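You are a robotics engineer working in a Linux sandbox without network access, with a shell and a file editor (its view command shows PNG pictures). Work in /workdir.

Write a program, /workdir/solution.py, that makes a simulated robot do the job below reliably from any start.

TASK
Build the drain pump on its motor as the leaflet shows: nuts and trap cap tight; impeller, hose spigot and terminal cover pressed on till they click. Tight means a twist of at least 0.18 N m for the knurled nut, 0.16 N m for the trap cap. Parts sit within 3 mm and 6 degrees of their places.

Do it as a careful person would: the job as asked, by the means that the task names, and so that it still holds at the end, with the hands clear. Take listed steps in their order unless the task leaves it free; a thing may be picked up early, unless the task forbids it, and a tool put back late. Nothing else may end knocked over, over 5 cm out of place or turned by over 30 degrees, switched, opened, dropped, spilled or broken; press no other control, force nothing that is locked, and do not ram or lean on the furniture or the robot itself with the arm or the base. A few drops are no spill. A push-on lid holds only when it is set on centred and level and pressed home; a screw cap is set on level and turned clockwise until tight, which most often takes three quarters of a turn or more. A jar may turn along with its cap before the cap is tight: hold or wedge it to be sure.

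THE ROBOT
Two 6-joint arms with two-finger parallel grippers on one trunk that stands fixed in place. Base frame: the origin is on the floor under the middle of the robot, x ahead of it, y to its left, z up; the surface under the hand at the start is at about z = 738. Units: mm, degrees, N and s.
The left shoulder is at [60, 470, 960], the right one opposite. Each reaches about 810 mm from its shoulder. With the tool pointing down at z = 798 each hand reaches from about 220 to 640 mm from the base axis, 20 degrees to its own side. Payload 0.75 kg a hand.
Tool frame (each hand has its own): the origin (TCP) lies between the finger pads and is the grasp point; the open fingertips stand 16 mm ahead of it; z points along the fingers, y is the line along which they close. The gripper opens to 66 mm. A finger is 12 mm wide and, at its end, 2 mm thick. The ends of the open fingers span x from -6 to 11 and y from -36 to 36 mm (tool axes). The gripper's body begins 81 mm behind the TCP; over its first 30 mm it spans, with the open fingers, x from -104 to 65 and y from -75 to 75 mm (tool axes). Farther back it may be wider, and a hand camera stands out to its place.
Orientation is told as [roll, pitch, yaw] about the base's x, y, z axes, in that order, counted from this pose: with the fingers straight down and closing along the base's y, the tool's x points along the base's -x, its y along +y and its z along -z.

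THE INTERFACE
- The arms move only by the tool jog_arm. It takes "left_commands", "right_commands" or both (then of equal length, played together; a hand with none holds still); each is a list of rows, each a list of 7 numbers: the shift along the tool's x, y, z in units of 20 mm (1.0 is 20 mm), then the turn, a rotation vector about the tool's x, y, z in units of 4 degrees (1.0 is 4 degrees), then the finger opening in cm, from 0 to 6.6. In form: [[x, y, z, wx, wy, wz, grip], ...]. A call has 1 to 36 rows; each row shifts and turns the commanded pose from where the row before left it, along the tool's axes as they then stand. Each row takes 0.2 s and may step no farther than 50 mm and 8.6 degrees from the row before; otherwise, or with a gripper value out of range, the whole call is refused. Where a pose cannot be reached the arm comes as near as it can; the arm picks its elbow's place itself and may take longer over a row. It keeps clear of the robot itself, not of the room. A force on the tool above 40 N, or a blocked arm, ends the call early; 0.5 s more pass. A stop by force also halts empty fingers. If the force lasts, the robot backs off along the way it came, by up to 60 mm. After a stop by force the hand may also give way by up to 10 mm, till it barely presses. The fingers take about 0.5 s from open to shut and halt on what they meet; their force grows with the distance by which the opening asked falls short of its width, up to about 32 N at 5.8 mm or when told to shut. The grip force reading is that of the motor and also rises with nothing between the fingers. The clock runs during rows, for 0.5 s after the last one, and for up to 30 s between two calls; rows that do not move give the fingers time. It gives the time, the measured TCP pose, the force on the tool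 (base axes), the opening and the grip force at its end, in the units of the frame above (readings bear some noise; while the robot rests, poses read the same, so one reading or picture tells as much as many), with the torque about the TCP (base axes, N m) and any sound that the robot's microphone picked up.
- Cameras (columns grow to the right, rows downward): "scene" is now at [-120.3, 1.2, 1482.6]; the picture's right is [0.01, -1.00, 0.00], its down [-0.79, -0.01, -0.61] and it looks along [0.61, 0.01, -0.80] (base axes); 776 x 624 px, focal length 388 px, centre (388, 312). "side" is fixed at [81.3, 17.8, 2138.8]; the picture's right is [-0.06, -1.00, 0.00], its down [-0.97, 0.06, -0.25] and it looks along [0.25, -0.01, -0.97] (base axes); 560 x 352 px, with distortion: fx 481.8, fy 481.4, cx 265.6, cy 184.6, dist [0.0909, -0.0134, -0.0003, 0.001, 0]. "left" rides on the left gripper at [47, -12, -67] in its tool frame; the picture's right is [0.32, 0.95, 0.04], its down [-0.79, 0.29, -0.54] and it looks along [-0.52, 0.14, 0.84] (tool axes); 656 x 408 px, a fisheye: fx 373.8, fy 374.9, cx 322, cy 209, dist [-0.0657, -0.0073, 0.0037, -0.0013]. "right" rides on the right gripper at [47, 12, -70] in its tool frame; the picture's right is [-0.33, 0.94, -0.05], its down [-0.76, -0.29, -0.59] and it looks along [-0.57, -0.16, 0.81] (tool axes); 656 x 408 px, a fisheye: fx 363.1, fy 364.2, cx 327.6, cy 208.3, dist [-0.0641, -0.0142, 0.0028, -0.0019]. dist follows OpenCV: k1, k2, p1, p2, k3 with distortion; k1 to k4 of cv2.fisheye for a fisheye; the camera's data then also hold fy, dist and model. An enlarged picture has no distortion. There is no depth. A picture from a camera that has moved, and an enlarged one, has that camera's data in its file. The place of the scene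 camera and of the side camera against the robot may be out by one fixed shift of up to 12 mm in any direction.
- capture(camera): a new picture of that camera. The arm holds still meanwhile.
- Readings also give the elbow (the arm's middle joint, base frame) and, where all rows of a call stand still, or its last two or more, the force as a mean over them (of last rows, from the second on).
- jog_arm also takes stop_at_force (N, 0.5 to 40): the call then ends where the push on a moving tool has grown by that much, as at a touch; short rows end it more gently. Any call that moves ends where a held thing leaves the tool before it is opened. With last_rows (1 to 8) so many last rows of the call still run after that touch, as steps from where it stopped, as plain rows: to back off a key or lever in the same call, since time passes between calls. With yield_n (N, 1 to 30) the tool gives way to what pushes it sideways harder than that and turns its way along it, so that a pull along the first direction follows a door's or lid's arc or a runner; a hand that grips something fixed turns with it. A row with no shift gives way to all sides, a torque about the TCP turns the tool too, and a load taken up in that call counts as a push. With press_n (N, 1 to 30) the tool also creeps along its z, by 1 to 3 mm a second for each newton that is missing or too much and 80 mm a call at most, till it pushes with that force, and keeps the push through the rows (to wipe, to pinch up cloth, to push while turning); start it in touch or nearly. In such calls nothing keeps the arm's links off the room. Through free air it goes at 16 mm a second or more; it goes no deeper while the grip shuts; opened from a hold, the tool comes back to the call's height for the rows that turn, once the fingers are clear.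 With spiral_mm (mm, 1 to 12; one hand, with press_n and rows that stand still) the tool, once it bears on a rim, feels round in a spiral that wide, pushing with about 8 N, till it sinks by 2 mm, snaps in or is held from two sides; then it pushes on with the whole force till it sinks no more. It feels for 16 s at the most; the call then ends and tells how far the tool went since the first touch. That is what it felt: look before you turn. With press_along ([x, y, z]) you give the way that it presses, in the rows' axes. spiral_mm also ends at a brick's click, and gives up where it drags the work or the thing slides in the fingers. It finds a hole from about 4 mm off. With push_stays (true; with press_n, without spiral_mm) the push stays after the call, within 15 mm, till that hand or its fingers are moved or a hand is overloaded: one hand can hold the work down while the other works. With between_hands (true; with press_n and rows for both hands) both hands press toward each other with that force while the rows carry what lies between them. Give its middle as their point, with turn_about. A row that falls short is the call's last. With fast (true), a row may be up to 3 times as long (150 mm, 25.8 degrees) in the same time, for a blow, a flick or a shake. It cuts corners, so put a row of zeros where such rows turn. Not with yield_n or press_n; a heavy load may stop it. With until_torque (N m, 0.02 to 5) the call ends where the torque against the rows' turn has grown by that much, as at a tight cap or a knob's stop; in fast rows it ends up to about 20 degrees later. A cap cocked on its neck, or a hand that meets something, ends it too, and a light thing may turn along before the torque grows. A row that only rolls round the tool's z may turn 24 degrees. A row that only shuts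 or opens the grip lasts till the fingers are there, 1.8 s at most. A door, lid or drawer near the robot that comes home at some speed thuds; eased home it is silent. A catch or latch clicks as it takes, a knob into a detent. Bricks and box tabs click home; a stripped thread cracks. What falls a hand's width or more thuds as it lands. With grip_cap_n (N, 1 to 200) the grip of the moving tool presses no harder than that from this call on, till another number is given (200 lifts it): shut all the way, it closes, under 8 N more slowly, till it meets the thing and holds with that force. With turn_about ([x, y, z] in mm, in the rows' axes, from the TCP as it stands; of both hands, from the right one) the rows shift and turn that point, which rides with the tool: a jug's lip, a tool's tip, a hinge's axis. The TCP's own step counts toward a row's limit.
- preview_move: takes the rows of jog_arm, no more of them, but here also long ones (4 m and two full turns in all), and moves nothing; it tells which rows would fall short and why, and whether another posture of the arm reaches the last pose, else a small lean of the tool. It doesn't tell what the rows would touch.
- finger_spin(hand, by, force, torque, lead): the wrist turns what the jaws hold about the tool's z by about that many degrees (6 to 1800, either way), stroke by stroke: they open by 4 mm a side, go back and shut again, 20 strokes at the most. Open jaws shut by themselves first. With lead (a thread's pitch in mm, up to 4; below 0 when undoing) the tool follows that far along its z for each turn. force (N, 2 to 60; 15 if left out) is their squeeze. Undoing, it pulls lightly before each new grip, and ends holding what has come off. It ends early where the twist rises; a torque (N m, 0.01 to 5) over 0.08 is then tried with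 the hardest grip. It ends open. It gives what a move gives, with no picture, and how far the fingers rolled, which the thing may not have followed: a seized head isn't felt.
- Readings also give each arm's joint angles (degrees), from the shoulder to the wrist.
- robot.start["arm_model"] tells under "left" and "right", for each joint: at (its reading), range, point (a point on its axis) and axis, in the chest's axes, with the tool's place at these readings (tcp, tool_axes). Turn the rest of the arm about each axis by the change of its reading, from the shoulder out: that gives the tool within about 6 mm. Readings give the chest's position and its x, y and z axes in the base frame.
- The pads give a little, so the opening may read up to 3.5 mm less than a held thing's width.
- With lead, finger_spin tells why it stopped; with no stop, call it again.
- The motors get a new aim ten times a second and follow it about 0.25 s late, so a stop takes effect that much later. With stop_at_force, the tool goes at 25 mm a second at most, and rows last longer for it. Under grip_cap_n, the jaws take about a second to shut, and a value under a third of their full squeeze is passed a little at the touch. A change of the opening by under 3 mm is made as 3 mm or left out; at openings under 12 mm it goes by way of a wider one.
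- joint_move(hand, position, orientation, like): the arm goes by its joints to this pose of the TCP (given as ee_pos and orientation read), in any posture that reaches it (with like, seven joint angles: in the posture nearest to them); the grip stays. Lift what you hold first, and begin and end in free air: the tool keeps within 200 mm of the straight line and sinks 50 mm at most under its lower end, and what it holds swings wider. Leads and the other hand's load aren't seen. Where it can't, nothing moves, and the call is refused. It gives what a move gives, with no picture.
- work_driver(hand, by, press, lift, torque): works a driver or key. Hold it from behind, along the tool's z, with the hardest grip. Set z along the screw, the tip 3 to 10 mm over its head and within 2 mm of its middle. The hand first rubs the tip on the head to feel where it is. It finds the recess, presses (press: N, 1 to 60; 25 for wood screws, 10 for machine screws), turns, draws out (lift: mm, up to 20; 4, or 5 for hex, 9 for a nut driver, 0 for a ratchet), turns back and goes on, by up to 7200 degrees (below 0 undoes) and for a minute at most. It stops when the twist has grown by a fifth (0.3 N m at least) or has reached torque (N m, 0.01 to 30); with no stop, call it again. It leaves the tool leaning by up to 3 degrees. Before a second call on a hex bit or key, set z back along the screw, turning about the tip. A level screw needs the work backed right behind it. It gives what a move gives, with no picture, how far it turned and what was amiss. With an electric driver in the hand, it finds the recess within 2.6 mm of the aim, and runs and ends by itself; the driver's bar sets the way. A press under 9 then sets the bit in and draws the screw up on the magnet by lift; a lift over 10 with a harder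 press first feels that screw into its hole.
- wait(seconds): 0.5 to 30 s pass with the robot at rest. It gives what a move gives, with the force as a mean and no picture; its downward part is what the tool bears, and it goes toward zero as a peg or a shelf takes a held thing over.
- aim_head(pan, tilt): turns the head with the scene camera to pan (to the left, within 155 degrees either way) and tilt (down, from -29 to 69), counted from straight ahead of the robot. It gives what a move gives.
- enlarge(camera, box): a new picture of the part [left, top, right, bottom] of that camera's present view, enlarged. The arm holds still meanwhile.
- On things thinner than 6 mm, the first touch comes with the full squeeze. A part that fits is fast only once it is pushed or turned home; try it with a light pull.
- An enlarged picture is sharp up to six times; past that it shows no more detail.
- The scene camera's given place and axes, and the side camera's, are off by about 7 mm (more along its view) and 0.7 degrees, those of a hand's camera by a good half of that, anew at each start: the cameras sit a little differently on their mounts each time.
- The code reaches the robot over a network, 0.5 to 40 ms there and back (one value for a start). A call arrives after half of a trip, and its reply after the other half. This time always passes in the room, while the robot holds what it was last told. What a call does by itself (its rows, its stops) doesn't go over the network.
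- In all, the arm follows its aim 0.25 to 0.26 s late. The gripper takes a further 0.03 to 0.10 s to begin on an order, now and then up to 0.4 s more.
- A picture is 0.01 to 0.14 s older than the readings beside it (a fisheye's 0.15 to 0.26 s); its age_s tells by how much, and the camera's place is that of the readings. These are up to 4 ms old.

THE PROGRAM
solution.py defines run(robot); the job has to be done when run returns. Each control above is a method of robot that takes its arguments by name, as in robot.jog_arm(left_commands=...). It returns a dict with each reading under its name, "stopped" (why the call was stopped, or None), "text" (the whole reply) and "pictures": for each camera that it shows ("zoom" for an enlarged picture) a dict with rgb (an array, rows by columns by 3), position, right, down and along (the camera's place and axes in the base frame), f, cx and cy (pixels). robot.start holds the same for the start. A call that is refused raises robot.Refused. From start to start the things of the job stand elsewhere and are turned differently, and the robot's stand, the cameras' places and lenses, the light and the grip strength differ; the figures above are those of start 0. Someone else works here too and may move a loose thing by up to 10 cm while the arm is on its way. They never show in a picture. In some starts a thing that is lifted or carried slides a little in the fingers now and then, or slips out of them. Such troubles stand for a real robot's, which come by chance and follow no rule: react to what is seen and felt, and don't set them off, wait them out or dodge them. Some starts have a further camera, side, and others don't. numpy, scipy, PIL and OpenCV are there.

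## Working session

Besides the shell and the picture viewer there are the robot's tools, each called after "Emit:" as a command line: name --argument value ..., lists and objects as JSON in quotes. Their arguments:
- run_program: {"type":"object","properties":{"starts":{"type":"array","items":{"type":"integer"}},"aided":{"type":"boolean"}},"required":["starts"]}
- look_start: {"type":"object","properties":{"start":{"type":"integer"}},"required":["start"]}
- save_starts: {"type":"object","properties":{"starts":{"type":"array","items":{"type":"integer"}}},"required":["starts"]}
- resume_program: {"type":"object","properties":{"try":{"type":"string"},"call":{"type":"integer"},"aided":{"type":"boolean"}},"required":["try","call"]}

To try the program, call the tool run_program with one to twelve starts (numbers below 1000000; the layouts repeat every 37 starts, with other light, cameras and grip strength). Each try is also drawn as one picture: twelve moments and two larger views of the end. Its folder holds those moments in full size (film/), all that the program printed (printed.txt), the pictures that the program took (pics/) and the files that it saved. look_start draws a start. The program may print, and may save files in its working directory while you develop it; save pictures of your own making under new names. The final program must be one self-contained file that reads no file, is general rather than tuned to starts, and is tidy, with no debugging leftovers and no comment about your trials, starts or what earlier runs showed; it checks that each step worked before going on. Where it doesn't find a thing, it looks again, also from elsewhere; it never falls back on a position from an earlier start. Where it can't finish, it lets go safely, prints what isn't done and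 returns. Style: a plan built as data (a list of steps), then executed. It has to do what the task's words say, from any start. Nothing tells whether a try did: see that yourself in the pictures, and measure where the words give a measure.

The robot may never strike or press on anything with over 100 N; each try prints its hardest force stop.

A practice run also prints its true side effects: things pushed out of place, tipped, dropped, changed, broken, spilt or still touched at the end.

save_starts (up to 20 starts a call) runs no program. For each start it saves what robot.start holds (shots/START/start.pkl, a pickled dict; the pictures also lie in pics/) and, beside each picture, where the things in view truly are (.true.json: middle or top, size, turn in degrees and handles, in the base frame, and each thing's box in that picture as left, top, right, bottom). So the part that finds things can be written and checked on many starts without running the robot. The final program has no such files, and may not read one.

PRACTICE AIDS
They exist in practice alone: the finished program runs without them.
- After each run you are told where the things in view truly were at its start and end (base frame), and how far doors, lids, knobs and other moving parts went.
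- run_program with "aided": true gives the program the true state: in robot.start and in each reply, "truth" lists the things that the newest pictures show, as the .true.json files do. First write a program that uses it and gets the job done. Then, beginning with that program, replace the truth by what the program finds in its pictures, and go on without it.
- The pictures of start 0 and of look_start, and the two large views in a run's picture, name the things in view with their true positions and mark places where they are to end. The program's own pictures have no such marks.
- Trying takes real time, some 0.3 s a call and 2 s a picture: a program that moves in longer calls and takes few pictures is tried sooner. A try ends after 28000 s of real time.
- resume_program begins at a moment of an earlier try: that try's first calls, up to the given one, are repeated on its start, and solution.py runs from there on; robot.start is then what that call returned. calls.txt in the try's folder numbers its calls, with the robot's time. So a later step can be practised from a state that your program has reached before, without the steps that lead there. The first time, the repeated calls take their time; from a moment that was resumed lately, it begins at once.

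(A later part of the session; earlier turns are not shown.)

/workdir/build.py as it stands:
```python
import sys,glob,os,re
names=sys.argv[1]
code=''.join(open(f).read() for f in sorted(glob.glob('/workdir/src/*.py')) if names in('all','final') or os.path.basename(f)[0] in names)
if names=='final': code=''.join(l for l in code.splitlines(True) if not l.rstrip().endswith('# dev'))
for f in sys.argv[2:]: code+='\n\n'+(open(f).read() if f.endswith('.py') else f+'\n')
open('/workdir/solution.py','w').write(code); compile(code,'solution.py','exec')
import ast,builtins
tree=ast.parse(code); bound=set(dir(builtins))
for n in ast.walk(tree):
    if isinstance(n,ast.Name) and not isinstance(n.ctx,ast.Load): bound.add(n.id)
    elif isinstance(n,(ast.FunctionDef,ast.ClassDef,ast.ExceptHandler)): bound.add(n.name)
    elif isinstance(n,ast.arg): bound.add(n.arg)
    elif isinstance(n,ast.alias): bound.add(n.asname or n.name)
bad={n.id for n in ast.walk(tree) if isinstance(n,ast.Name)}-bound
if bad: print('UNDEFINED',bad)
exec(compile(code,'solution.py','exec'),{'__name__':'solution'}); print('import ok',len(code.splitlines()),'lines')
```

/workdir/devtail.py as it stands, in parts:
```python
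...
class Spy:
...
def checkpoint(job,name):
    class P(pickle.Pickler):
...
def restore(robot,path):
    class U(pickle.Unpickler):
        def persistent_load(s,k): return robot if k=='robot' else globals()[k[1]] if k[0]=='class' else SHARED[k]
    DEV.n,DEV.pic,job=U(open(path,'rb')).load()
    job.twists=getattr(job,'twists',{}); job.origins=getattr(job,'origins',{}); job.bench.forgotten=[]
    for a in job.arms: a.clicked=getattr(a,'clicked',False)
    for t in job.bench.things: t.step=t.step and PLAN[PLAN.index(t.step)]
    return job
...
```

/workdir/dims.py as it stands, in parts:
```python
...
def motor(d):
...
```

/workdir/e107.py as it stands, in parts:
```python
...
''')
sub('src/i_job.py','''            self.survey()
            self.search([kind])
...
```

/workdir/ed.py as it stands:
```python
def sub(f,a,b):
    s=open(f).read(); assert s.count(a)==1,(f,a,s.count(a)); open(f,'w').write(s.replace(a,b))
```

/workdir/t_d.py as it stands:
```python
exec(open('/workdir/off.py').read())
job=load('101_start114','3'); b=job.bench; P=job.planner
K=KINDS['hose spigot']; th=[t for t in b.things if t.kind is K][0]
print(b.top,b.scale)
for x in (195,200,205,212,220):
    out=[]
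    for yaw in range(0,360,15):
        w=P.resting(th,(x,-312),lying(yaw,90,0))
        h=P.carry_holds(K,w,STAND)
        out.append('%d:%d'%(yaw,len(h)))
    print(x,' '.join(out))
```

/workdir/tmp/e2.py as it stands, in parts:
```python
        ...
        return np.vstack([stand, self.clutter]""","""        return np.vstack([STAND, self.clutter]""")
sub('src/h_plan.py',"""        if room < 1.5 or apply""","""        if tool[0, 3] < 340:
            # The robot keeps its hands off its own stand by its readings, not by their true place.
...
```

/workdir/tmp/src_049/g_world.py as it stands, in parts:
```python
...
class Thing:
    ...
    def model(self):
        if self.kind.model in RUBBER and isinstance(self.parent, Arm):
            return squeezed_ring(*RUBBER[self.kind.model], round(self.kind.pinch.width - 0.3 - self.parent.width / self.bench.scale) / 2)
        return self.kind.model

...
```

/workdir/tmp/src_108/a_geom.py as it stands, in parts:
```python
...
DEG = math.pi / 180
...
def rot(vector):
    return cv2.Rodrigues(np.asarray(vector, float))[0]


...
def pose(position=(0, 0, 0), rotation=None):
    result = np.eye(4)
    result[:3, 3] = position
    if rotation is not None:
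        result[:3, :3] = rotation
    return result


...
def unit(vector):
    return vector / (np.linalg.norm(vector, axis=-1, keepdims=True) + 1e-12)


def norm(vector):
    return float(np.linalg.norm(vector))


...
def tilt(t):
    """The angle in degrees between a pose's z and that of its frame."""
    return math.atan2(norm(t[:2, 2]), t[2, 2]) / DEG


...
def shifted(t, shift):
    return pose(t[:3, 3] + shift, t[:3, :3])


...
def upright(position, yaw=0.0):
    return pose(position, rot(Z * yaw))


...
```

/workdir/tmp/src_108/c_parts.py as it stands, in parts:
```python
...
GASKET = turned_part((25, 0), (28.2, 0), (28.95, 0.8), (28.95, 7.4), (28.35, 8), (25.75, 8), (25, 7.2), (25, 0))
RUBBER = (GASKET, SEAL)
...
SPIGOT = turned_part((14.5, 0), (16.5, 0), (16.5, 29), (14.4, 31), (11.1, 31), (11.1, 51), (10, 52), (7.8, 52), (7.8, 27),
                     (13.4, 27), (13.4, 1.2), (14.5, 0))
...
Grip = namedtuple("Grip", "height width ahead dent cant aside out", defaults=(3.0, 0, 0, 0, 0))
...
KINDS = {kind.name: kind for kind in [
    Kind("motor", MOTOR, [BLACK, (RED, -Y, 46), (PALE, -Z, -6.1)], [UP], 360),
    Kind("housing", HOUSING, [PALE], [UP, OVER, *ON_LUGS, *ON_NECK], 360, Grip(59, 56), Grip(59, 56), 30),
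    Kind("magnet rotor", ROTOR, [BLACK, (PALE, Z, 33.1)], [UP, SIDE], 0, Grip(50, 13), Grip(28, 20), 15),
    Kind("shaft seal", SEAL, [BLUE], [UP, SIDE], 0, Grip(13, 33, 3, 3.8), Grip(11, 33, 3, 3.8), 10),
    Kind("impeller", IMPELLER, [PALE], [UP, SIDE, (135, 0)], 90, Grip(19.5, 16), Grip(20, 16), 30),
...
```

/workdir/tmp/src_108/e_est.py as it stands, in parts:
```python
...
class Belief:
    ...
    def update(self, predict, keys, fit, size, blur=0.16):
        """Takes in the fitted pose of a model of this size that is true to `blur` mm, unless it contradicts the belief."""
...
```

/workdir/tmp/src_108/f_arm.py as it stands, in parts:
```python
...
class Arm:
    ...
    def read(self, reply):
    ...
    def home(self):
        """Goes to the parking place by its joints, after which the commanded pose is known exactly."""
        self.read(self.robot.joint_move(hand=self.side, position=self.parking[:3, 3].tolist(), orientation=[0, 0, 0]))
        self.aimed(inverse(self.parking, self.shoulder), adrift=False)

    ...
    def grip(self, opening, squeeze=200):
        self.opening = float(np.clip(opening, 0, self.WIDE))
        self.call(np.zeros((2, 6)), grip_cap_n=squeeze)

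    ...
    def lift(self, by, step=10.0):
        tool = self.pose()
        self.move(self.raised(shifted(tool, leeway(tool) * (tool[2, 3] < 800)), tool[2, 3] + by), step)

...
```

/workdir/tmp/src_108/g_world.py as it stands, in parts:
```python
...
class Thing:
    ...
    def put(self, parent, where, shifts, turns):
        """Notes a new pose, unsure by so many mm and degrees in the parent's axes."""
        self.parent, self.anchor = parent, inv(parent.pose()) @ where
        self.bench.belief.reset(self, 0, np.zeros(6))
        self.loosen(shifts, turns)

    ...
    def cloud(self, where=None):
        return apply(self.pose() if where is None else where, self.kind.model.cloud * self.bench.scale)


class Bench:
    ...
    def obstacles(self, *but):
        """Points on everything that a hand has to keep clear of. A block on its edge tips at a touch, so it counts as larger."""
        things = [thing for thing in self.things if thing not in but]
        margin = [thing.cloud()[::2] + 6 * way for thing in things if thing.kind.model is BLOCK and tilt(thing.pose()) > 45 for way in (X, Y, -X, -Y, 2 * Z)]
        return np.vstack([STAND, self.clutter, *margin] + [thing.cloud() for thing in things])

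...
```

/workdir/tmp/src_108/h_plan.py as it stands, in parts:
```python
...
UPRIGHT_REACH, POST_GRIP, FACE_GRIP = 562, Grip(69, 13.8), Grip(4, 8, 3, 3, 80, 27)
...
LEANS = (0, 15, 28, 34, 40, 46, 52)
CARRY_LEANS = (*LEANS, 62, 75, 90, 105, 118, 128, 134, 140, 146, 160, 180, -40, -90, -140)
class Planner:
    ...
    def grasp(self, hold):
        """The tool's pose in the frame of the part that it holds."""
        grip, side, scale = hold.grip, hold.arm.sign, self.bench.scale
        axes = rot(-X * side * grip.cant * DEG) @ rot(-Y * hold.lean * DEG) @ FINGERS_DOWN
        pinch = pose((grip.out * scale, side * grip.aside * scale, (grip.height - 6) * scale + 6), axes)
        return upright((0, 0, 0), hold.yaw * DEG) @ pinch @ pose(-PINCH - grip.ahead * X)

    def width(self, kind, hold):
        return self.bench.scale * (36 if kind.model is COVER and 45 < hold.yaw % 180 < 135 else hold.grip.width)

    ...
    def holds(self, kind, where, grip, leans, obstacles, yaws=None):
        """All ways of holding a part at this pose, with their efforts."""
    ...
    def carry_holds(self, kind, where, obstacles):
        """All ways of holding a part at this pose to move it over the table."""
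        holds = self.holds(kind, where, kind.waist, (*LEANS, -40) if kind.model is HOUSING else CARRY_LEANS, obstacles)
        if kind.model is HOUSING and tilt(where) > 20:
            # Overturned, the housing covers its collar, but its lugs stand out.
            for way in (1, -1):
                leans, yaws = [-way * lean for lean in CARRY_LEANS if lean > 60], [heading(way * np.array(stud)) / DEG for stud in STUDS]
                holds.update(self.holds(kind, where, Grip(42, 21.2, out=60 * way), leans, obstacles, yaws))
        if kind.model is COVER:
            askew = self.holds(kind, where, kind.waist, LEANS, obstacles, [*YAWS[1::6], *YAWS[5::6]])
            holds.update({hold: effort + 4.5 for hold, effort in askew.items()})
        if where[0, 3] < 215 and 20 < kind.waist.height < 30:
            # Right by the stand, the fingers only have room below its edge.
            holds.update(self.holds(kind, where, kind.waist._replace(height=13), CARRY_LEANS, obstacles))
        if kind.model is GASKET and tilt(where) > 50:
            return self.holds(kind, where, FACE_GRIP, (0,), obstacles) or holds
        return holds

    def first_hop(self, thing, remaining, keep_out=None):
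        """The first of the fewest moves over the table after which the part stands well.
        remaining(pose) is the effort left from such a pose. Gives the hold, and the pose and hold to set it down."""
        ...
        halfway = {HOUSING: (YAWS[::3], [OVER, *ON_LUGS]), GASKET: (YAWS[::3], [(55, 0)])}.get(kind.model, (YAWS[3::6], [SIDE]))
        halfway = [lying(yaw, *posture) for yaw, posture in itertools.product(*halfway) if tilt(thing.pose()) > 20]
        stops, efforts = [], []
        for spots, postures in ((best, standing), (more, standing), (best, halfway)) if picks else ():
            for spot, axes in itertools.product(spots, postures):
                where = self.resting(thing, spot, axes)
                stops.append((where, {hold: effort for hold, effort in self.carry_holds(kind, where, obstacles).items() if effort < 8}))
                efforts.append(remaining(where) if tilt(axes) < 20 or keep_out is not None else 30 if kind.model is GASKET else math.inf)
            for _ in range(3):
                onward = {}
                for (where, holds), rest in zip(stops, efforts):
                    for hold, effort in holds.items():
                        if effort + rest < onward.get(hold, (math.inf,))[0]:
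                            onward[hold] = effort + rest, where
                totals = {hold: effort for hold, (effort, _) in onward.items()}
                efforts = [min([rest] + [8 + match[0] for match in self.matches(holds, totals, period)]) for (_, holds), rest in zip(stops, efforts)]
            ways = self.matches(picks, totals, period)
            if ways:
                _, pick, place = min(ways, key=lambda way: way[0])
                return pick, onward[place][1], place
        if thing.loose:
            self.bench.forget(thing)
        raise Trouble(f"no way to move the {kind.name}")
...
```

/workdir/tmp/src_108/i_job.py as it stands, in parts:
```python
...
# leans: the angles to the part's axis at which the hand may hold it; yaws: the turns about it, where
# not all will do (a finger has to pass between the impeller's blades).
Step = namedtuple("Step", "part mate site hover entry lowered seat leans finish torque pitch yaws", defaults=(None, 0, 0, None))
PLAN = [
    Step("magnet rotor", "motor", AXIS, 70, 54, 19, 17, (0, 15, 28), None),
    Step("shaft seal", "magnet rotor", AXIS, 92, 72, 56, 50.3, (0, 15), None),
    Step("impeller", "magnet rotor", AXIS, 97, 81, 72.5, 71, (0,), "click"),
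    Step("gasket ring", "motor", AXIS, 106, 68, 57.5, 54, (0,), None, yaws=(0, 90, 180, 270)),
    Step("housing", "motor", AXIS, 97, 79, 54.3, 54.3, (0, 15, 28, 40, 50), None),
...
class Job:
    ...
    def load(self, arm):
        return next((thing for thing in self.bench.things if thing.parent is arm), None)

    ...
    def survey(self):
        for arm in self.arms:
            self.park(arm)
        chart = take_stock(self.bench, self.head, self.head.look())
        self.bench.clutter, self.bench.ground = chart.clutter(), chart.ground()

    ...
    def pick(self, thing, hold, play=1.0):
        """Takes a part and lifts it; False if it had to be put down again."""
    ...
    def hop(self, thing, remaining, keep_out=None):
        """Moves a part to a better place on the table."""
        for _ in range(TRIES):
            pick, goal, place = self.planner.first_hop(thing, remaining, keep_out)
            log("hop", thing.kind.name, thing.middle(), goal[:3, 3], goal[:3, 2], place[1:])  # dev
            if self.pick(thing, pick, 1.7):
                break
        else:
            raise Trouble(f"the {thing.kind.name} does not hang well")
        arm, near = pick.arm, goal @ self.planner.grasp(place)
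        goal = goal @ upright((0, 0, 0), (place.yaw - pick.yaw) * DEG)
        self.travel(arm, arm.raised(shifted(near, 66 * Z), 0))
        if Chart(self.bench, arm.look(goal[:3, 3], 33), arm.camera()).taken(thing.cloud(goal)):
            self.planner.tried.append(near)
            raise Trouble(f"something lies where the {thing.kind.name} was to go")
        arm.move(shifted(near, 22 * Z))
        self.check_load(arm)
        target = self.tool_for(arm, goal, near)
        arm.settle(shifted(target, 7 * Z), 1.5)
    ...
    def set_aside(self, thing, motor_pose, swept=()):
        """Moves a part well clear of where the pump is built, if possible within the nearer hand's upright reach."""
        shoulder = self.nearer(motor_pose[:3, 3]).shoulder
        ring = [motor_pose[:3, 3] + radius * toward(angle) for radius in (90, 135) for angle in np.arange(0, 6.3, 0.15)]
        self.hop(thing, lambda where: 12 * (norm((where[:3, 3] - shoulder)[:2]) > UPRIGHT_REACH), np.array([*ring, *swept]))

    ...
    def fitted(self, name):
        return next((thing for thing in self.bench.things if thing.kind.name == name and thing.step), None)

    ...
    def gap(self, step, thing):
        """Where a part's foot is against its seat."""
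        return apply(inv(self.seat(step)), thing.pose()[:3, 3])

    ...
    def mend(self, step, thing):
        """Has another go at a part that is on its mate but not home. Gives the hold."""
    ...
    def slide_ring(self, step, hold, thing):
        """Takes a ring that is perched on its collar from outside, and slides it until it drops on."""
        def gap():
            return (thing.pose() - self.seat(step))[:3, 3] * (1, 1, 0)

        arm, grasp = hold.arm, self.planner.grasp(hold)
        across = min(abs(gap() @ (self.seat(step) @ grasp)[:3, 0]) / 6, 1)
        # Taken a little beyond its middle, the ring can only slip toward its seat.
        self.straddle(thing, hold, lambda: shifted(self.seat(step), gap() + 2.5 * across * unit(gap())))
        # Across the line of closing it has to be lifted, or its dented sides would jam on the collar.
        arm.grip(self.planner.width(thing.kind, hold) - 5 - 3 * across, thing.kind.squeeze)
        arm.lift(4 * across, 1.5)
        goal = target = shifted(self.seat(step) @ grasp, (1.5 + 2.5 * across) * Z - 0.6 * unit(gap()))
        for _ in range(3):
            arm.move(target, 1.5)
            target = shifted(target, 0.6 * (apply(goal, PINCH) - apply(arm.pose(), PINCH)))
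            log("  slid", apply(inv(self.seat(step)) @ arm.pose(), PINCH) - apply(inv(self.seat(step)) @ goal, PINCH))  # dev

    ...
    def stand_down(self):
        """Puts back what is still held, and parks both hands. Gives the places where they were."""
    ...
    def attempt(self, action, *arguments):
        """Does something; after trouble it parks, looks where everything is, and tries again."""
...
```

View /workdir/tmp/g.png

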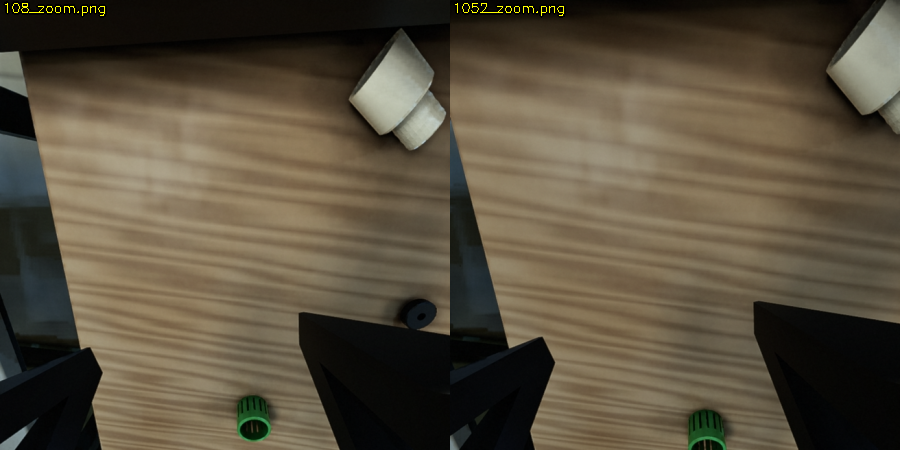

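```bash
cd /workdir && cat > e109.py <<'EOF'
from ed import sub
sub('src/h_plan.py','''            # Right by the stand, the fingers only have room below its edge.
            holds.update(self.holds(kind, where, kind.waist._replace(height=13), CARRY_LEANS, obstacles))
''','''            # Right by the stand, the fingers only have room below its edge, or at the end that points away from it.
            holds.update(self.holds(kind, where, kind.waist._replace(height=13), CARRY_LEANS, obstacles))
            holds.update({hold: effort + 3 for hold, effort in self.holds(kind, where, kind.pinch, CARRY_LEANS, obstacles).items()})
        if abs(tilt(where) - 90) < 12 and not kind.period and kind.model not in RUBBER and kind.model.height * self.bench.scale < 58:
            endwise = self.holds(kind, where, Grip(kind.model.height / 2, kind.model.height, cant=90), (0,), obstacles)
            holds.update({hold: effort + 5 for hold, effort in endwise.items()})
''')
sub('src/i_job.py','''        arm, near = pick.arm, goal @ self.planner.grasp(place)
''','''        arm, near = pick.arm, goal @ self.planner.grasp(place._replace(grip=place.grip._replace(height=pick.grip.height)))
''')
EOF
python e109.py; python t_d.py; cat > t_e.py <<'EOF'
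exec(open('/workdir/off.py').read())
job=load('101_start114','3'); b=job.bench; P=job.planner; step=PLAN[3]
K=KINDS['gasket ring']; th=[t for t in b.things if t.kind is K][0]; imp=job.fitted('impeller')
for yaw in range(0,360,15):
  out=[]
  for off,tip in ((0,35),(45,31),(22,33)):
    seat=job.seat(step); 
    imp.put(job.motor,job.seat(PLAN[2])@upright((0,0,0),(yaw+off)*DEG),1,1)
    w=seat@upright((0,0,0),yaw*DEG)@pose((-28*b.scale,0,0),rot(-Y*tip*DEG))@pose(29*b.scale*X)
    th.put(job.motor,w,1,1); ob=b.obstacles(th)
    for g in (K.waist,K.pinch,K.pinch._replace(cant=28),K.pinch._replace(cant=40)):
        h=P.holds(K,w,g,(*LEANS,-15,-28,-40),ob) if g.cant else P.carry_holds(K,w,ob)
        out.append('%2d/%4.1f'%(len(h),min(h.values(),default=99)))
    out.append('|')
  print(yaw,' '.join(out),flush=True)
EOF
timeout 250 python t_e.py
```

```text
733.5894442181603 1.0611838892604357
195 0:30 15:21 30:13 45:6 60:0 75:2 90:2 105:1 120:0 135:0 150:2 165:13 180:15 195:8 210:3 225:2 240:0 255:0 270:0 285:0 300:0 315:1 330:15 345:28
200 0:36 15:28 30:16 45:9 60:2 75:2 90:2 105:2 120:0 135:0 150:11 165:15 180:17 195:13 210:9 225:1 240:2 255:1 270:0 285:0 300:0 315:9 330:16 345:32
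205 0:44 15:37 30:25 45:11 60:9 75:4 90:3 105:2 120:1 135:4 150:13 165:16 180:18 195:15 210:14 225:7 240:3 255:4 270:1 285:0 300:2 315:12 330:24 345:45
212 0:56 15:45 30:39 45:24 60:17 75:12 90:3 105:3 120:7 135:13 150:16 165:17 180:18 195:16 210:16 225:9 240:10 255:5 270:7 285:3 300:12 315:19 330:43 345:50
220 0:58 15:56 30:52 45:41 60:31 75:25 90:8 105:11 120:14 135:15 150:17 165:20 180:19 195:17 210:19 225:14 240:13 255:11 270:6 285:17 300:25 315:41 330:54 345:57
0  0/99.0  8/14.1  8/ 8.4 13/ 8.2 | 11/10.4 15/10.1  6/11.2  0/99.0 |  5/10.9 23/ 7.2  6/ 9.4  2/13.3 |
15  0/99.0  9/13.8 20/ 8.5 14/ 8.1 |  9/11.8 23/ 9.6 12/ 9.6  0/99.0 |  7/11.3 35/ 6.7 19/ 7.3  7/ 8.3 |
30  0/99.0  8/13.6 36/ 8.1 24/ 8.3 |  4/12.2 17/ 9.6 13/ 9.1  0/99.0 |  5/12.3 28/ 7.2 29/ 6.8 12/ 8.1 |
45  0/99.0 10/13.4 32/ 8.1 31/ 8.1 |  1/21.6 12/ 9.5 10/ 8.9  0/99.0 |  0/99.0 19/ 8.0 29/ 7.4 19/ 7.6 |
60  0/99.0  3/17.1 21/ 8.6 38/ 8.6 |  6/10.4  4/ 9.6  6/11.7  0/99.0 |  1/26.9  4/11.9 19/ 8.8 23/ 8.0 |
75  0/99.0  1/19.5 14/ 8.7 28/ 9.0 |  3/11.5  1/13.0  3/15.6  1/23.6 |  9/12.6  0/99.0 12/ 9.8 16/ 9.2 |
90  0/99.0  6/16.6  7/ 8.7 21/ 9.8 |  1/18.8  0/99.0  0/99.0  0/99.0 |  2/20.4  8/11.9  0/99.0 12/10.9 |
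105  0/99.0  5/16.8  7/ 9.1  3/10.6 |  3/ 8.4  3/11.0  1/13.0  0/99.0 |  0/99.0  4/15.8  0/99.0  2/22.1 |
120  0/99.0  3/16.8 11/ 9.6  1/14.3 |  8/ 7.1  8/ 9.2  2/12.5  0/99.0 |  5/ 9.5  9/ 8.2  3/10.1  0/99.0 |
135  0/99.0 11/12.5  6/10.1  3/16.1 | 10/ 7.2  9/ 8.8  3/10.8  0/99.0 |  7/ 9.4 17/ 5.8  7/ 7.2  1/13.5 |
150  0/99.0 10/12.6 16/ 7.7  6/ 8.5 | 10/ 9.5  6/10.0  3/10.4  0/99.0 |  8/ 9.5 19/ 5.6 12/ 6.5  4/ 7.9 |
165  0/99.0  6/12.9 20/ 7.7 14/ 8.2 |  7/10.4  4/11.0  4/10.9  0/99.0 |  9/ 9.6 17/ 6.3 13/ 6.6  7/ 7.5 |
180  0/99.0  4/13.1 13/ 7.9 17/ 8.1 |  1/17.6  2/14.7  3/10.7  0/99.0 |  6/10.0 15/ 6.2 14/ 6.4  8/ 7.2 |
195  0/99.0  3/13.4 13/ 7.8 19/ 8.2 |  0/99.0  0/99.0  1/17.3  0/99.0 |  2/13.6  9/ 7.3 12/ 6.7 11/ 7.8 |
210  0/99.0  3/13.7 12/ 8.5 19/ 8.2 |  1/14.3  0/99.0  0/99.0  0/99.0 |  0/99.0  3/10.5  6/ 8.1  9/ 8.4 |
225  0/99.0  1/20.6 11/11.4 18/ 9.3 |  3/13.9  1/16.1  3/16.3  0/99.0 |  2/15.7  0/99.0  3/15.1  6/13.3 |
240  0/99.0  6/14.5 12/10.3 17/10.7 |  5/14.1  9/11.4  4/12.2  0/99.0 |  4/11.0  7/ 9.5  2/18.2  4/14.1 |
255  0/99.0  6/14.9 21/ 9.6 13/10.2 |  6/13.4 11/11.5  6/11.7  0/99.0 |  7/11.2 12/ 6.3  4/ 9.5  6/13.7 |
270  0/99.0  9/13.7 26/ 8.2 20/ 9.9 |  5/14.1  8/11.3  1/17.2  0/99.0 |  6/11.1 13/ 6.5 11/ 7.1  5/ 8.4 |
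285  0/99.0 10/13.6 28/ 8.6 14/ 8.3 |  5/13.2  8/12.4  1/15.2  0/99.0 |  7/10.8 10/ 6.9  9/ 7.7  6/ 8.7 |
300  0/99.0 10/13.5 12/ 9.0 11/ 8.7 |  8/10.9  3/12.6  2/13.6  0/99.0 |  7/12.7 12/ 7.1  7/ 8.3  5/ 9.6 |
315  0/99.0  3/15.5 11/ 9.3 11/ 8.3 |  8/11.2  9/12.4  1/13.3  0/99.0 |  5/13.8 12/ 7.2  6/ 9.0  4/13.5 |
330  0/99.0  3/15.4 12/ 8.4 12/ 8.2 |  9/12.6  2/12.5  0/99.0  0/99.0 |  3/17.6  5/ 9.1  4/10.7  3/16.2 |
345  0/99.0  3/15.0 12/ 8.4 13/ 8.2 | 13/11.0  5/12.4  1/22.8  0/99.0 |  2/12.6  7/12.8  3/12.5  1/17.0 |
```

```bash
cd /workdir && cat > e110.py <<'EOF'
from ed import sub
sub('src/h_plan.py','''            return self.holds(kind, where, FACE_GRIP, (0,), obstacles) or holds
        return holds
''','''            return self.holds(kind, where, FACE_GRIP, (0,), obstacles) or holds
        if kind.model is GASKET and tilt(where) > 5:
            return holds or self.holds(kind, where, kind.pinch, CARRY_LEANS, obstacles)
        return holds
''')
sub('src/i_job.py','''        """Takes a ring that is perched on its collar from outside, and slides it until it drops on."""''',
'''        """Takes a ring that is perched on its collar or propped on the impeller from outside, and slides it until it drops."""''')
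sub('src/i_job.py','''        arm, grasp = hold.arm, self.planner.grasp(hold)
        across = min(abs(gap() @ (self.seat(step) @ grasp)[:3, 0]) / 6, 1)
''','''        arm, grasp, propped = hold.arm, self.planner.grasp(hold), tilt(thing.pose()) > 18
        across = np.clip(abs(gap() @ (self.seat(step) @ grasp)[:3, 0]) / 6, propped, 1)
''')
sub('src/i_job.py','''        arm.grip(self.planner.width(thing.kind, hold) - 5 - 3 * across, thing.kind.squeeze)
        arm.lift(4 * across, 1.5)
        goal = target = shifted(self.seat(step) @ grasp, (1.5 + 2.5 * across) * Z - 0.6 * unit(gap()))
''','''        arm.grip(np.ptp(thing.cloud() @ arm.pose()[:3, 1]) - 5 - 3 * across, thing.kind.squeeze)
        arm.lift(4 * across, 1.5)
        goal = target = shifted(self.seat(step) @ grasp, (1.5 + 2.5 * across + propped) * Z - (2.8 if propped else 0.6) * unit(gap()))
''')
sub('src/i_job.py','''        for _ in range(3):
            if thing and (tilt(thing.pose()) > 18 or norm(self.gap(step, thing)[:2]) > 14):
                self.set_aside(thing, self.motor.pose())
                thing = None
            if thing:
                hold = self.mend(step, thing)
''','''        steepest = 42 if kind.model is GASKET else 18
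        for _ in range(3):
            if thing and (tilt(thing.pose()) > steepest or norm(self.gap(step, thing)[:2]) > 14):
                self.set_aside(thing, self.motor.pose())
                thing = None
            if thing:
                hold, steepest = self.mend(step, thing), 18
''')
EOF
python e110.py; cat > exp35.py <<'EOF'
def experiment(robot):
    job=Job(robot); job.attempt(job.prepare); checkpoint(job,'p')
    if os.getcwd().endswith('34'): job.attempt(job.clear_stand)
    else:
        P=job.planner; old=P.carry_holds
        P.carry_holds=lambda *a: {h:e-3 for h,e in old(*a).items() if h.grip.cant==90}
        job.set_aside([t for t in job.bench.things if t.kind.model is SPIGOT][0],job.motor.pose())
        del P.carry_holds
    job.stand_down(); checkpoint(job,'q')
EOF
python build.py all devtail.py exp35.py "run=guarded(spied(experiment))"; tail -12 runs/108_start121/calls.txt
```

```text
import ok 2393 lines
536 800.6 s jog_arm
537 801.7 s wait
538 801.7 s enlarge
539 806.6 s jog_arm
540 807.5 s jog_arm
541 808.5 s wait
542 808.6 s enlarge
543 810.3 s jog_arm
544 811.3 s jog_arm
545 813.6 s jog_arm
546 816.5 s jog_arm
547 820.3 s jog_arm
```

Emit:
run_program --starts '[34,121]'

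```text
start 34: the program ran to its end; ended at 196 s after 122 calls; force stops 0; side effects: none; picture: runs/109_start34/film.png
truly, at the start (base frame, mm): pump motor middle [386.0, 48.0, 803.0], turned -89.0 degrees; magnet rotor middle [463.0, 375.0, 777.0], turned 158.0 degrees; shaft seal middle [323.0, 400.0, 752.0]; gasket ring middle [257.0, 401.0, 748.0]; pump housing middle [499.0, 240.0, 783.0], turned 76.0 degrees; check valve middle [231.0, -38.0, 758.0], turned -163.0 degrees; coin strainer middle [466.0, -390.0, 765.0], turned -80.0 degrees; impeller middle [503.0, -113.0, 756.0], turned -5.0 degrees; knurled nut middle [293.0, -157.0, 753.0], turned 17.0 degrees; knurled nut middle [345.0, -246.0, 753.0], turned 47.0 degrees; knurled nut middle [225.0, -85.0, 753.0], turned -29.0 degrees; hose spigot middle [205.0, -312.0, 761.0], turned 54.0 degrees; trap cap middle [523.0, 482.0, 759.0], turned 92.0 degrees; terminal cover middle [367.0, -74.0, 755.0], turned -48.0 degrees; rotor block middle [343.0, 259.0, 755.0], turned -66.0 degrees; rubber mount middle [671.0, -431.0, 758.0], turned -42.0 degrees
truly, at the end (base frame, mm): pump motor middle [386.0, 48.0, 803.0], turned -89.0 degrees; magnet rotor middle [463.0, 375.0, 777.0], turned 158.0 degrees; shaft seal middle [323.0, 400.0, 752.0]; gasket ring middle [257.0, 401.0, 748.0]; pump housing middle [499.0, 240.0, 783.0], turned 76.0 degrees; check valve middle [231.0, -38.0, 758.0], turned -163.0 degrees; coin strainer middle [466.0, -390.0, 765.0], turned -80.0 degrees; impeller middle [503.0, -113.0, 756.0], turned -5.0 degrees; knurled nut middle [293.0, -157.0, 753.0], turned 17.0 degrees; knurled nut middle [345.0, -246.0, 753.0], turned 47.0 degrees; knurled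 nut middle [225.0, -85.0, 753.0], turned -29.0 degrees; hose spigot middle [292.0, -94.0, 771.0], turned -90.0 degrees; trap cap middle [523.0, 482.0, 759.0], turned 92.0 degrees; terminal cover middle [367.0, -74.0, 755.0], turned -48.0 degrees; rotor block middle [343.0, 259.0, 755.0], turned -66.0 degrees

start 121: the program ran to its end; ended at 151 s after 87 calls; force stops 0; side effects: none; picture: runs/109_start121/film.png
truly, at the start (base frame, mm): pump motor middle [493.0, 59.0, 800.0], turned 85.0 degrees; magnet rotor middle [389.0, 615.0, 774.0], turned -77.0 degrees; shaft seal middle [286.0, 569.0, 749.0]; gasket ring middle [567.0, 473.0, 744.0]; pump housing middle [537.0, 327.0, 780.0], turned 94.0 degrees; check valve middle [339.0, 462.0, 754.0], turned -115.0 degrees; coin strainer middle [348.0, -236.0, 761.0], turned -136.0 degrees; impeller middle [584.0, 200.0, 752.0], turned 10.0 degrees; knurled nut middle [443.0, 210.0, 749.0], turned -63.0 degrees; knurled nut middle [326.0, 92.0, 749.0], turned -79.0 degrees; knurled nut middle [330.0, 14.0, 749.0], turned 24.0 degrees; hose spigot middle [519.0, -92.0, 758.0], turned 142.0 degrees; trap cap middle [378.0, -114.0, 756.0], turned -101.0 degrees; terminal cover middle [416.0, -188.0, 751.0], turned -10.0 degrees; rotor block middle [370.0, 314.0, 751.0], turned -44.0 degrees; leaflet middle [781.0, 249.0, 884.0], turned -80.0 degrees
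truly, at the end (base frame, mm): pump motor middle [493.0, 59.0, 800.0], turned 85.0 degrees; magnet rotor middle [389.0, 615.0, 774.0], turned -77.0 degrees; shaft seal middle [286.0, 569.0, 749.0]; gasket ring middle [567.0, 473.0, 744.0]; pump housing middle [537.0, 327.0, 780.0], turned 94.0 degrees; check valve middle [339.0, 462.0, 754.0], turned -115.0 degrees; coin strainer middle [348.0, -236.0, 761.0], turned -136.0 degrees; impeller middle [584.0, 200.0, 752.0], turned 10.0 degrees; knurled nut middle [443.0, 210.0, 749.0], turned -63.0 degrees; knurled nut middle [326.0, 92.0, 749.0], turned -79.0 degrees; knurled nut middle [330.0, 14.0, 749.0], turned 24.0 degrees; hose spigot middle [489.0, -278.0, 758.0], turned -43.0 degrees; trap cap middle [378.0, -114.0, 756.0], turned -101.0 degrees; terminal cover middle [416.0, -188.0, 751.0], turned -10.0 degrees; rotor block middle [370.0, 314.0, 751.0], turned -44.0 degrees
```

```bash
cd /workdir && grep -hE "hop|width|held|TROUBLE" runs/109_start*/log.txt | cut -c1-170; cat > exp36.py <<'EOF'
def experiment(robot):
    job=restore(robot,'/workdir/runs/109_start121/cp/p.pkl'); b=job.bench; K=KINDS['gasket ring']
    for a in job.arms: a.read(robot.start); a.home(); job.parked.add(a)
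    for s in PLAN[:3]:
        t=[t for t in b.things if t.kind.name==s.part][0]; t.put(job.motor,job.seat(s),1,2); t.step=s
    b.fallen.append(K); job.survey()
    job.attempt(job.fit,PLAN[3]); job.stand_down()
EOF
python build.py all devtail.py exp36.py "run=guarded(spied(experiment))"
```

```text
61 106 hop hose spigot [515.58 -88.52 754.09] [ 467.62 -294.38  753.4 ] [0.71 0.71 0.  ] (0, 285, Grip(height=np.float64(26.0), width=np.float64(52.0), ahead=3.0, dent=0,
71 126   width 48.6 53.28 32.5
78 136   held [  2.28 -28.25   3.45] [-0.22 56.93  6.5 ]
97 153 hop hose spigot [ 207.14 -314.25  760.24] [294.   -96.   743.41] [0. 0. 1.] (52, 120, Grip(height=21, width=33, ahead=3.0, dent=0, cant=0, aside=0, out=0))
106 168   width 20.6 22.42 30.6
113 179   held [34.88  0.17 35.87] [-45.18  -0.27 -35.23]
import ok 2391 lines
```

Emit:
resume_program --try "108_start121" --call 547

```text
start 121: the program ran to its end; ended at 1019 s after 116 calls; force stops 0; side effects: none; picture: runs/110_start121/film.png
truly, at the start (base frame, mm): pump motor middle [493.0, 59.0, 800.0], turned 85.0 degrees; magnet rotor middle [389.0, 615.0, 774.0], turned -77.0 degrees; shaft seal middle [286.0, 569.0, 749.0]; gasket ring middle [567.0, 473.0, 744.0]; pump housing middle [537.0, 327.0, 780.0], turned 94.0 degrees; check valve middle [339.0, 462.0, 754.0], turned -115.0 degrees; coin strainer middle [348.0, -236.0, 761.0], turned -136.0 degrees; impeller middle [584.0, 200.0, 752.0], turned 10.0 degrees; knurled nut middle [443.0, 210.0, 749.0], turned -63.0 degrees; knurled nut middle [326.0, 92.0, 749.0], turned -79.0 degrees; knurled nut middle [330.0, 14.0, 749.0], turned 24.0 degrees; hose spigot middle [519.0, -92.0, 758.0], turned 142.0 degrees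; trap cap middle [378.0, -114.0, 756.0], turned -101.0 degrees; terminal cover middle [416.0, -188.0, 751.0], turned -10.0 degrees; rotor block middle [370.0, 314.0, 751.0], turned -44.0 degrees; leaflet middle [781.0, 249.0, 884.0], turned -80.0 degrees
truly, at the end (base frame, mm): pump motor middle [411.0, 130.0, 800.0], turned 100.0 degrees; magnet rotor middle [398.0, 127.0, 790.0], turned -127.0 degrees; shaft seal middle [398.0, 126.0, 800.0]; gasket ring middle [397.0, 128.0, 800.0]; pump housing middle [537.0, 327.0, 780.0], turned 94.0 degrees; check valve middle [339.0, 462.0, 754.0], turned -115.0 degrees; coin strainer middle [348.0, -236.0, 761.0], turned -136.0 degrees; impeller middle [398.0, 127.0, 824.0], turned 55.0 degrees; knurled nut middle [431.0, 431.0, 749.0], turned -47.0 degrees; knurled nut middle [477.0, 492.0, 749.0], turned -3.0 degrees; knurled nut middle [442.0, 359.0, 749.0], turned 115.0 degrees; hose spigot middle [519.0, -92.0, 758.0], turned 142.0 degrees; trap cap middle [378.0, -114.0, 756.0], turned -101.0 degrees; terminal cover middle [416.0, -188.0, 751.0], turned -10.0 degrees; rotor block middle [370.0, 314.0, 751.0], turned -44.0 degrees
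```

```bash
cd /workdir && grep -E "seated|mend|slid|TROUBLE|hop|take" runs/110_start121/log.txt | cut -c1-150
```

```text
147 961   seated True [ 1.16 -1.78 18.07] 31.96
151 974   seated True [-0.4  -1.62 15.82] 33.18
151 974 mend gasket ring [-0.4  -1.62 15.82] 90
151 974 take gasket ring left 0 90 (7.3, 58, 3.0, 0, 0, 0, 0)
161 993   slid [ 0.05 -0.38 -0.49]
162 994   slid [1.32 1.55 0.4 ]
163 995   slid [-0.05 -0.88  1.09]
169 1001   seated True [0.05 0.93 0.8 ] 0.73
173 1008   seated True [0.08 1.11 0.18] 0.7
```

```bash
cd /workdir && python build.py final && cp solution.py tmp/final_111.py && rm -rf tmp/src_111 && cp -r src tmp/src_111 && grep -nE "# dev|log\(\"|truth|checkpoint|open\(|DEV" solution.py
```

```text
import ok 2262 lines
```

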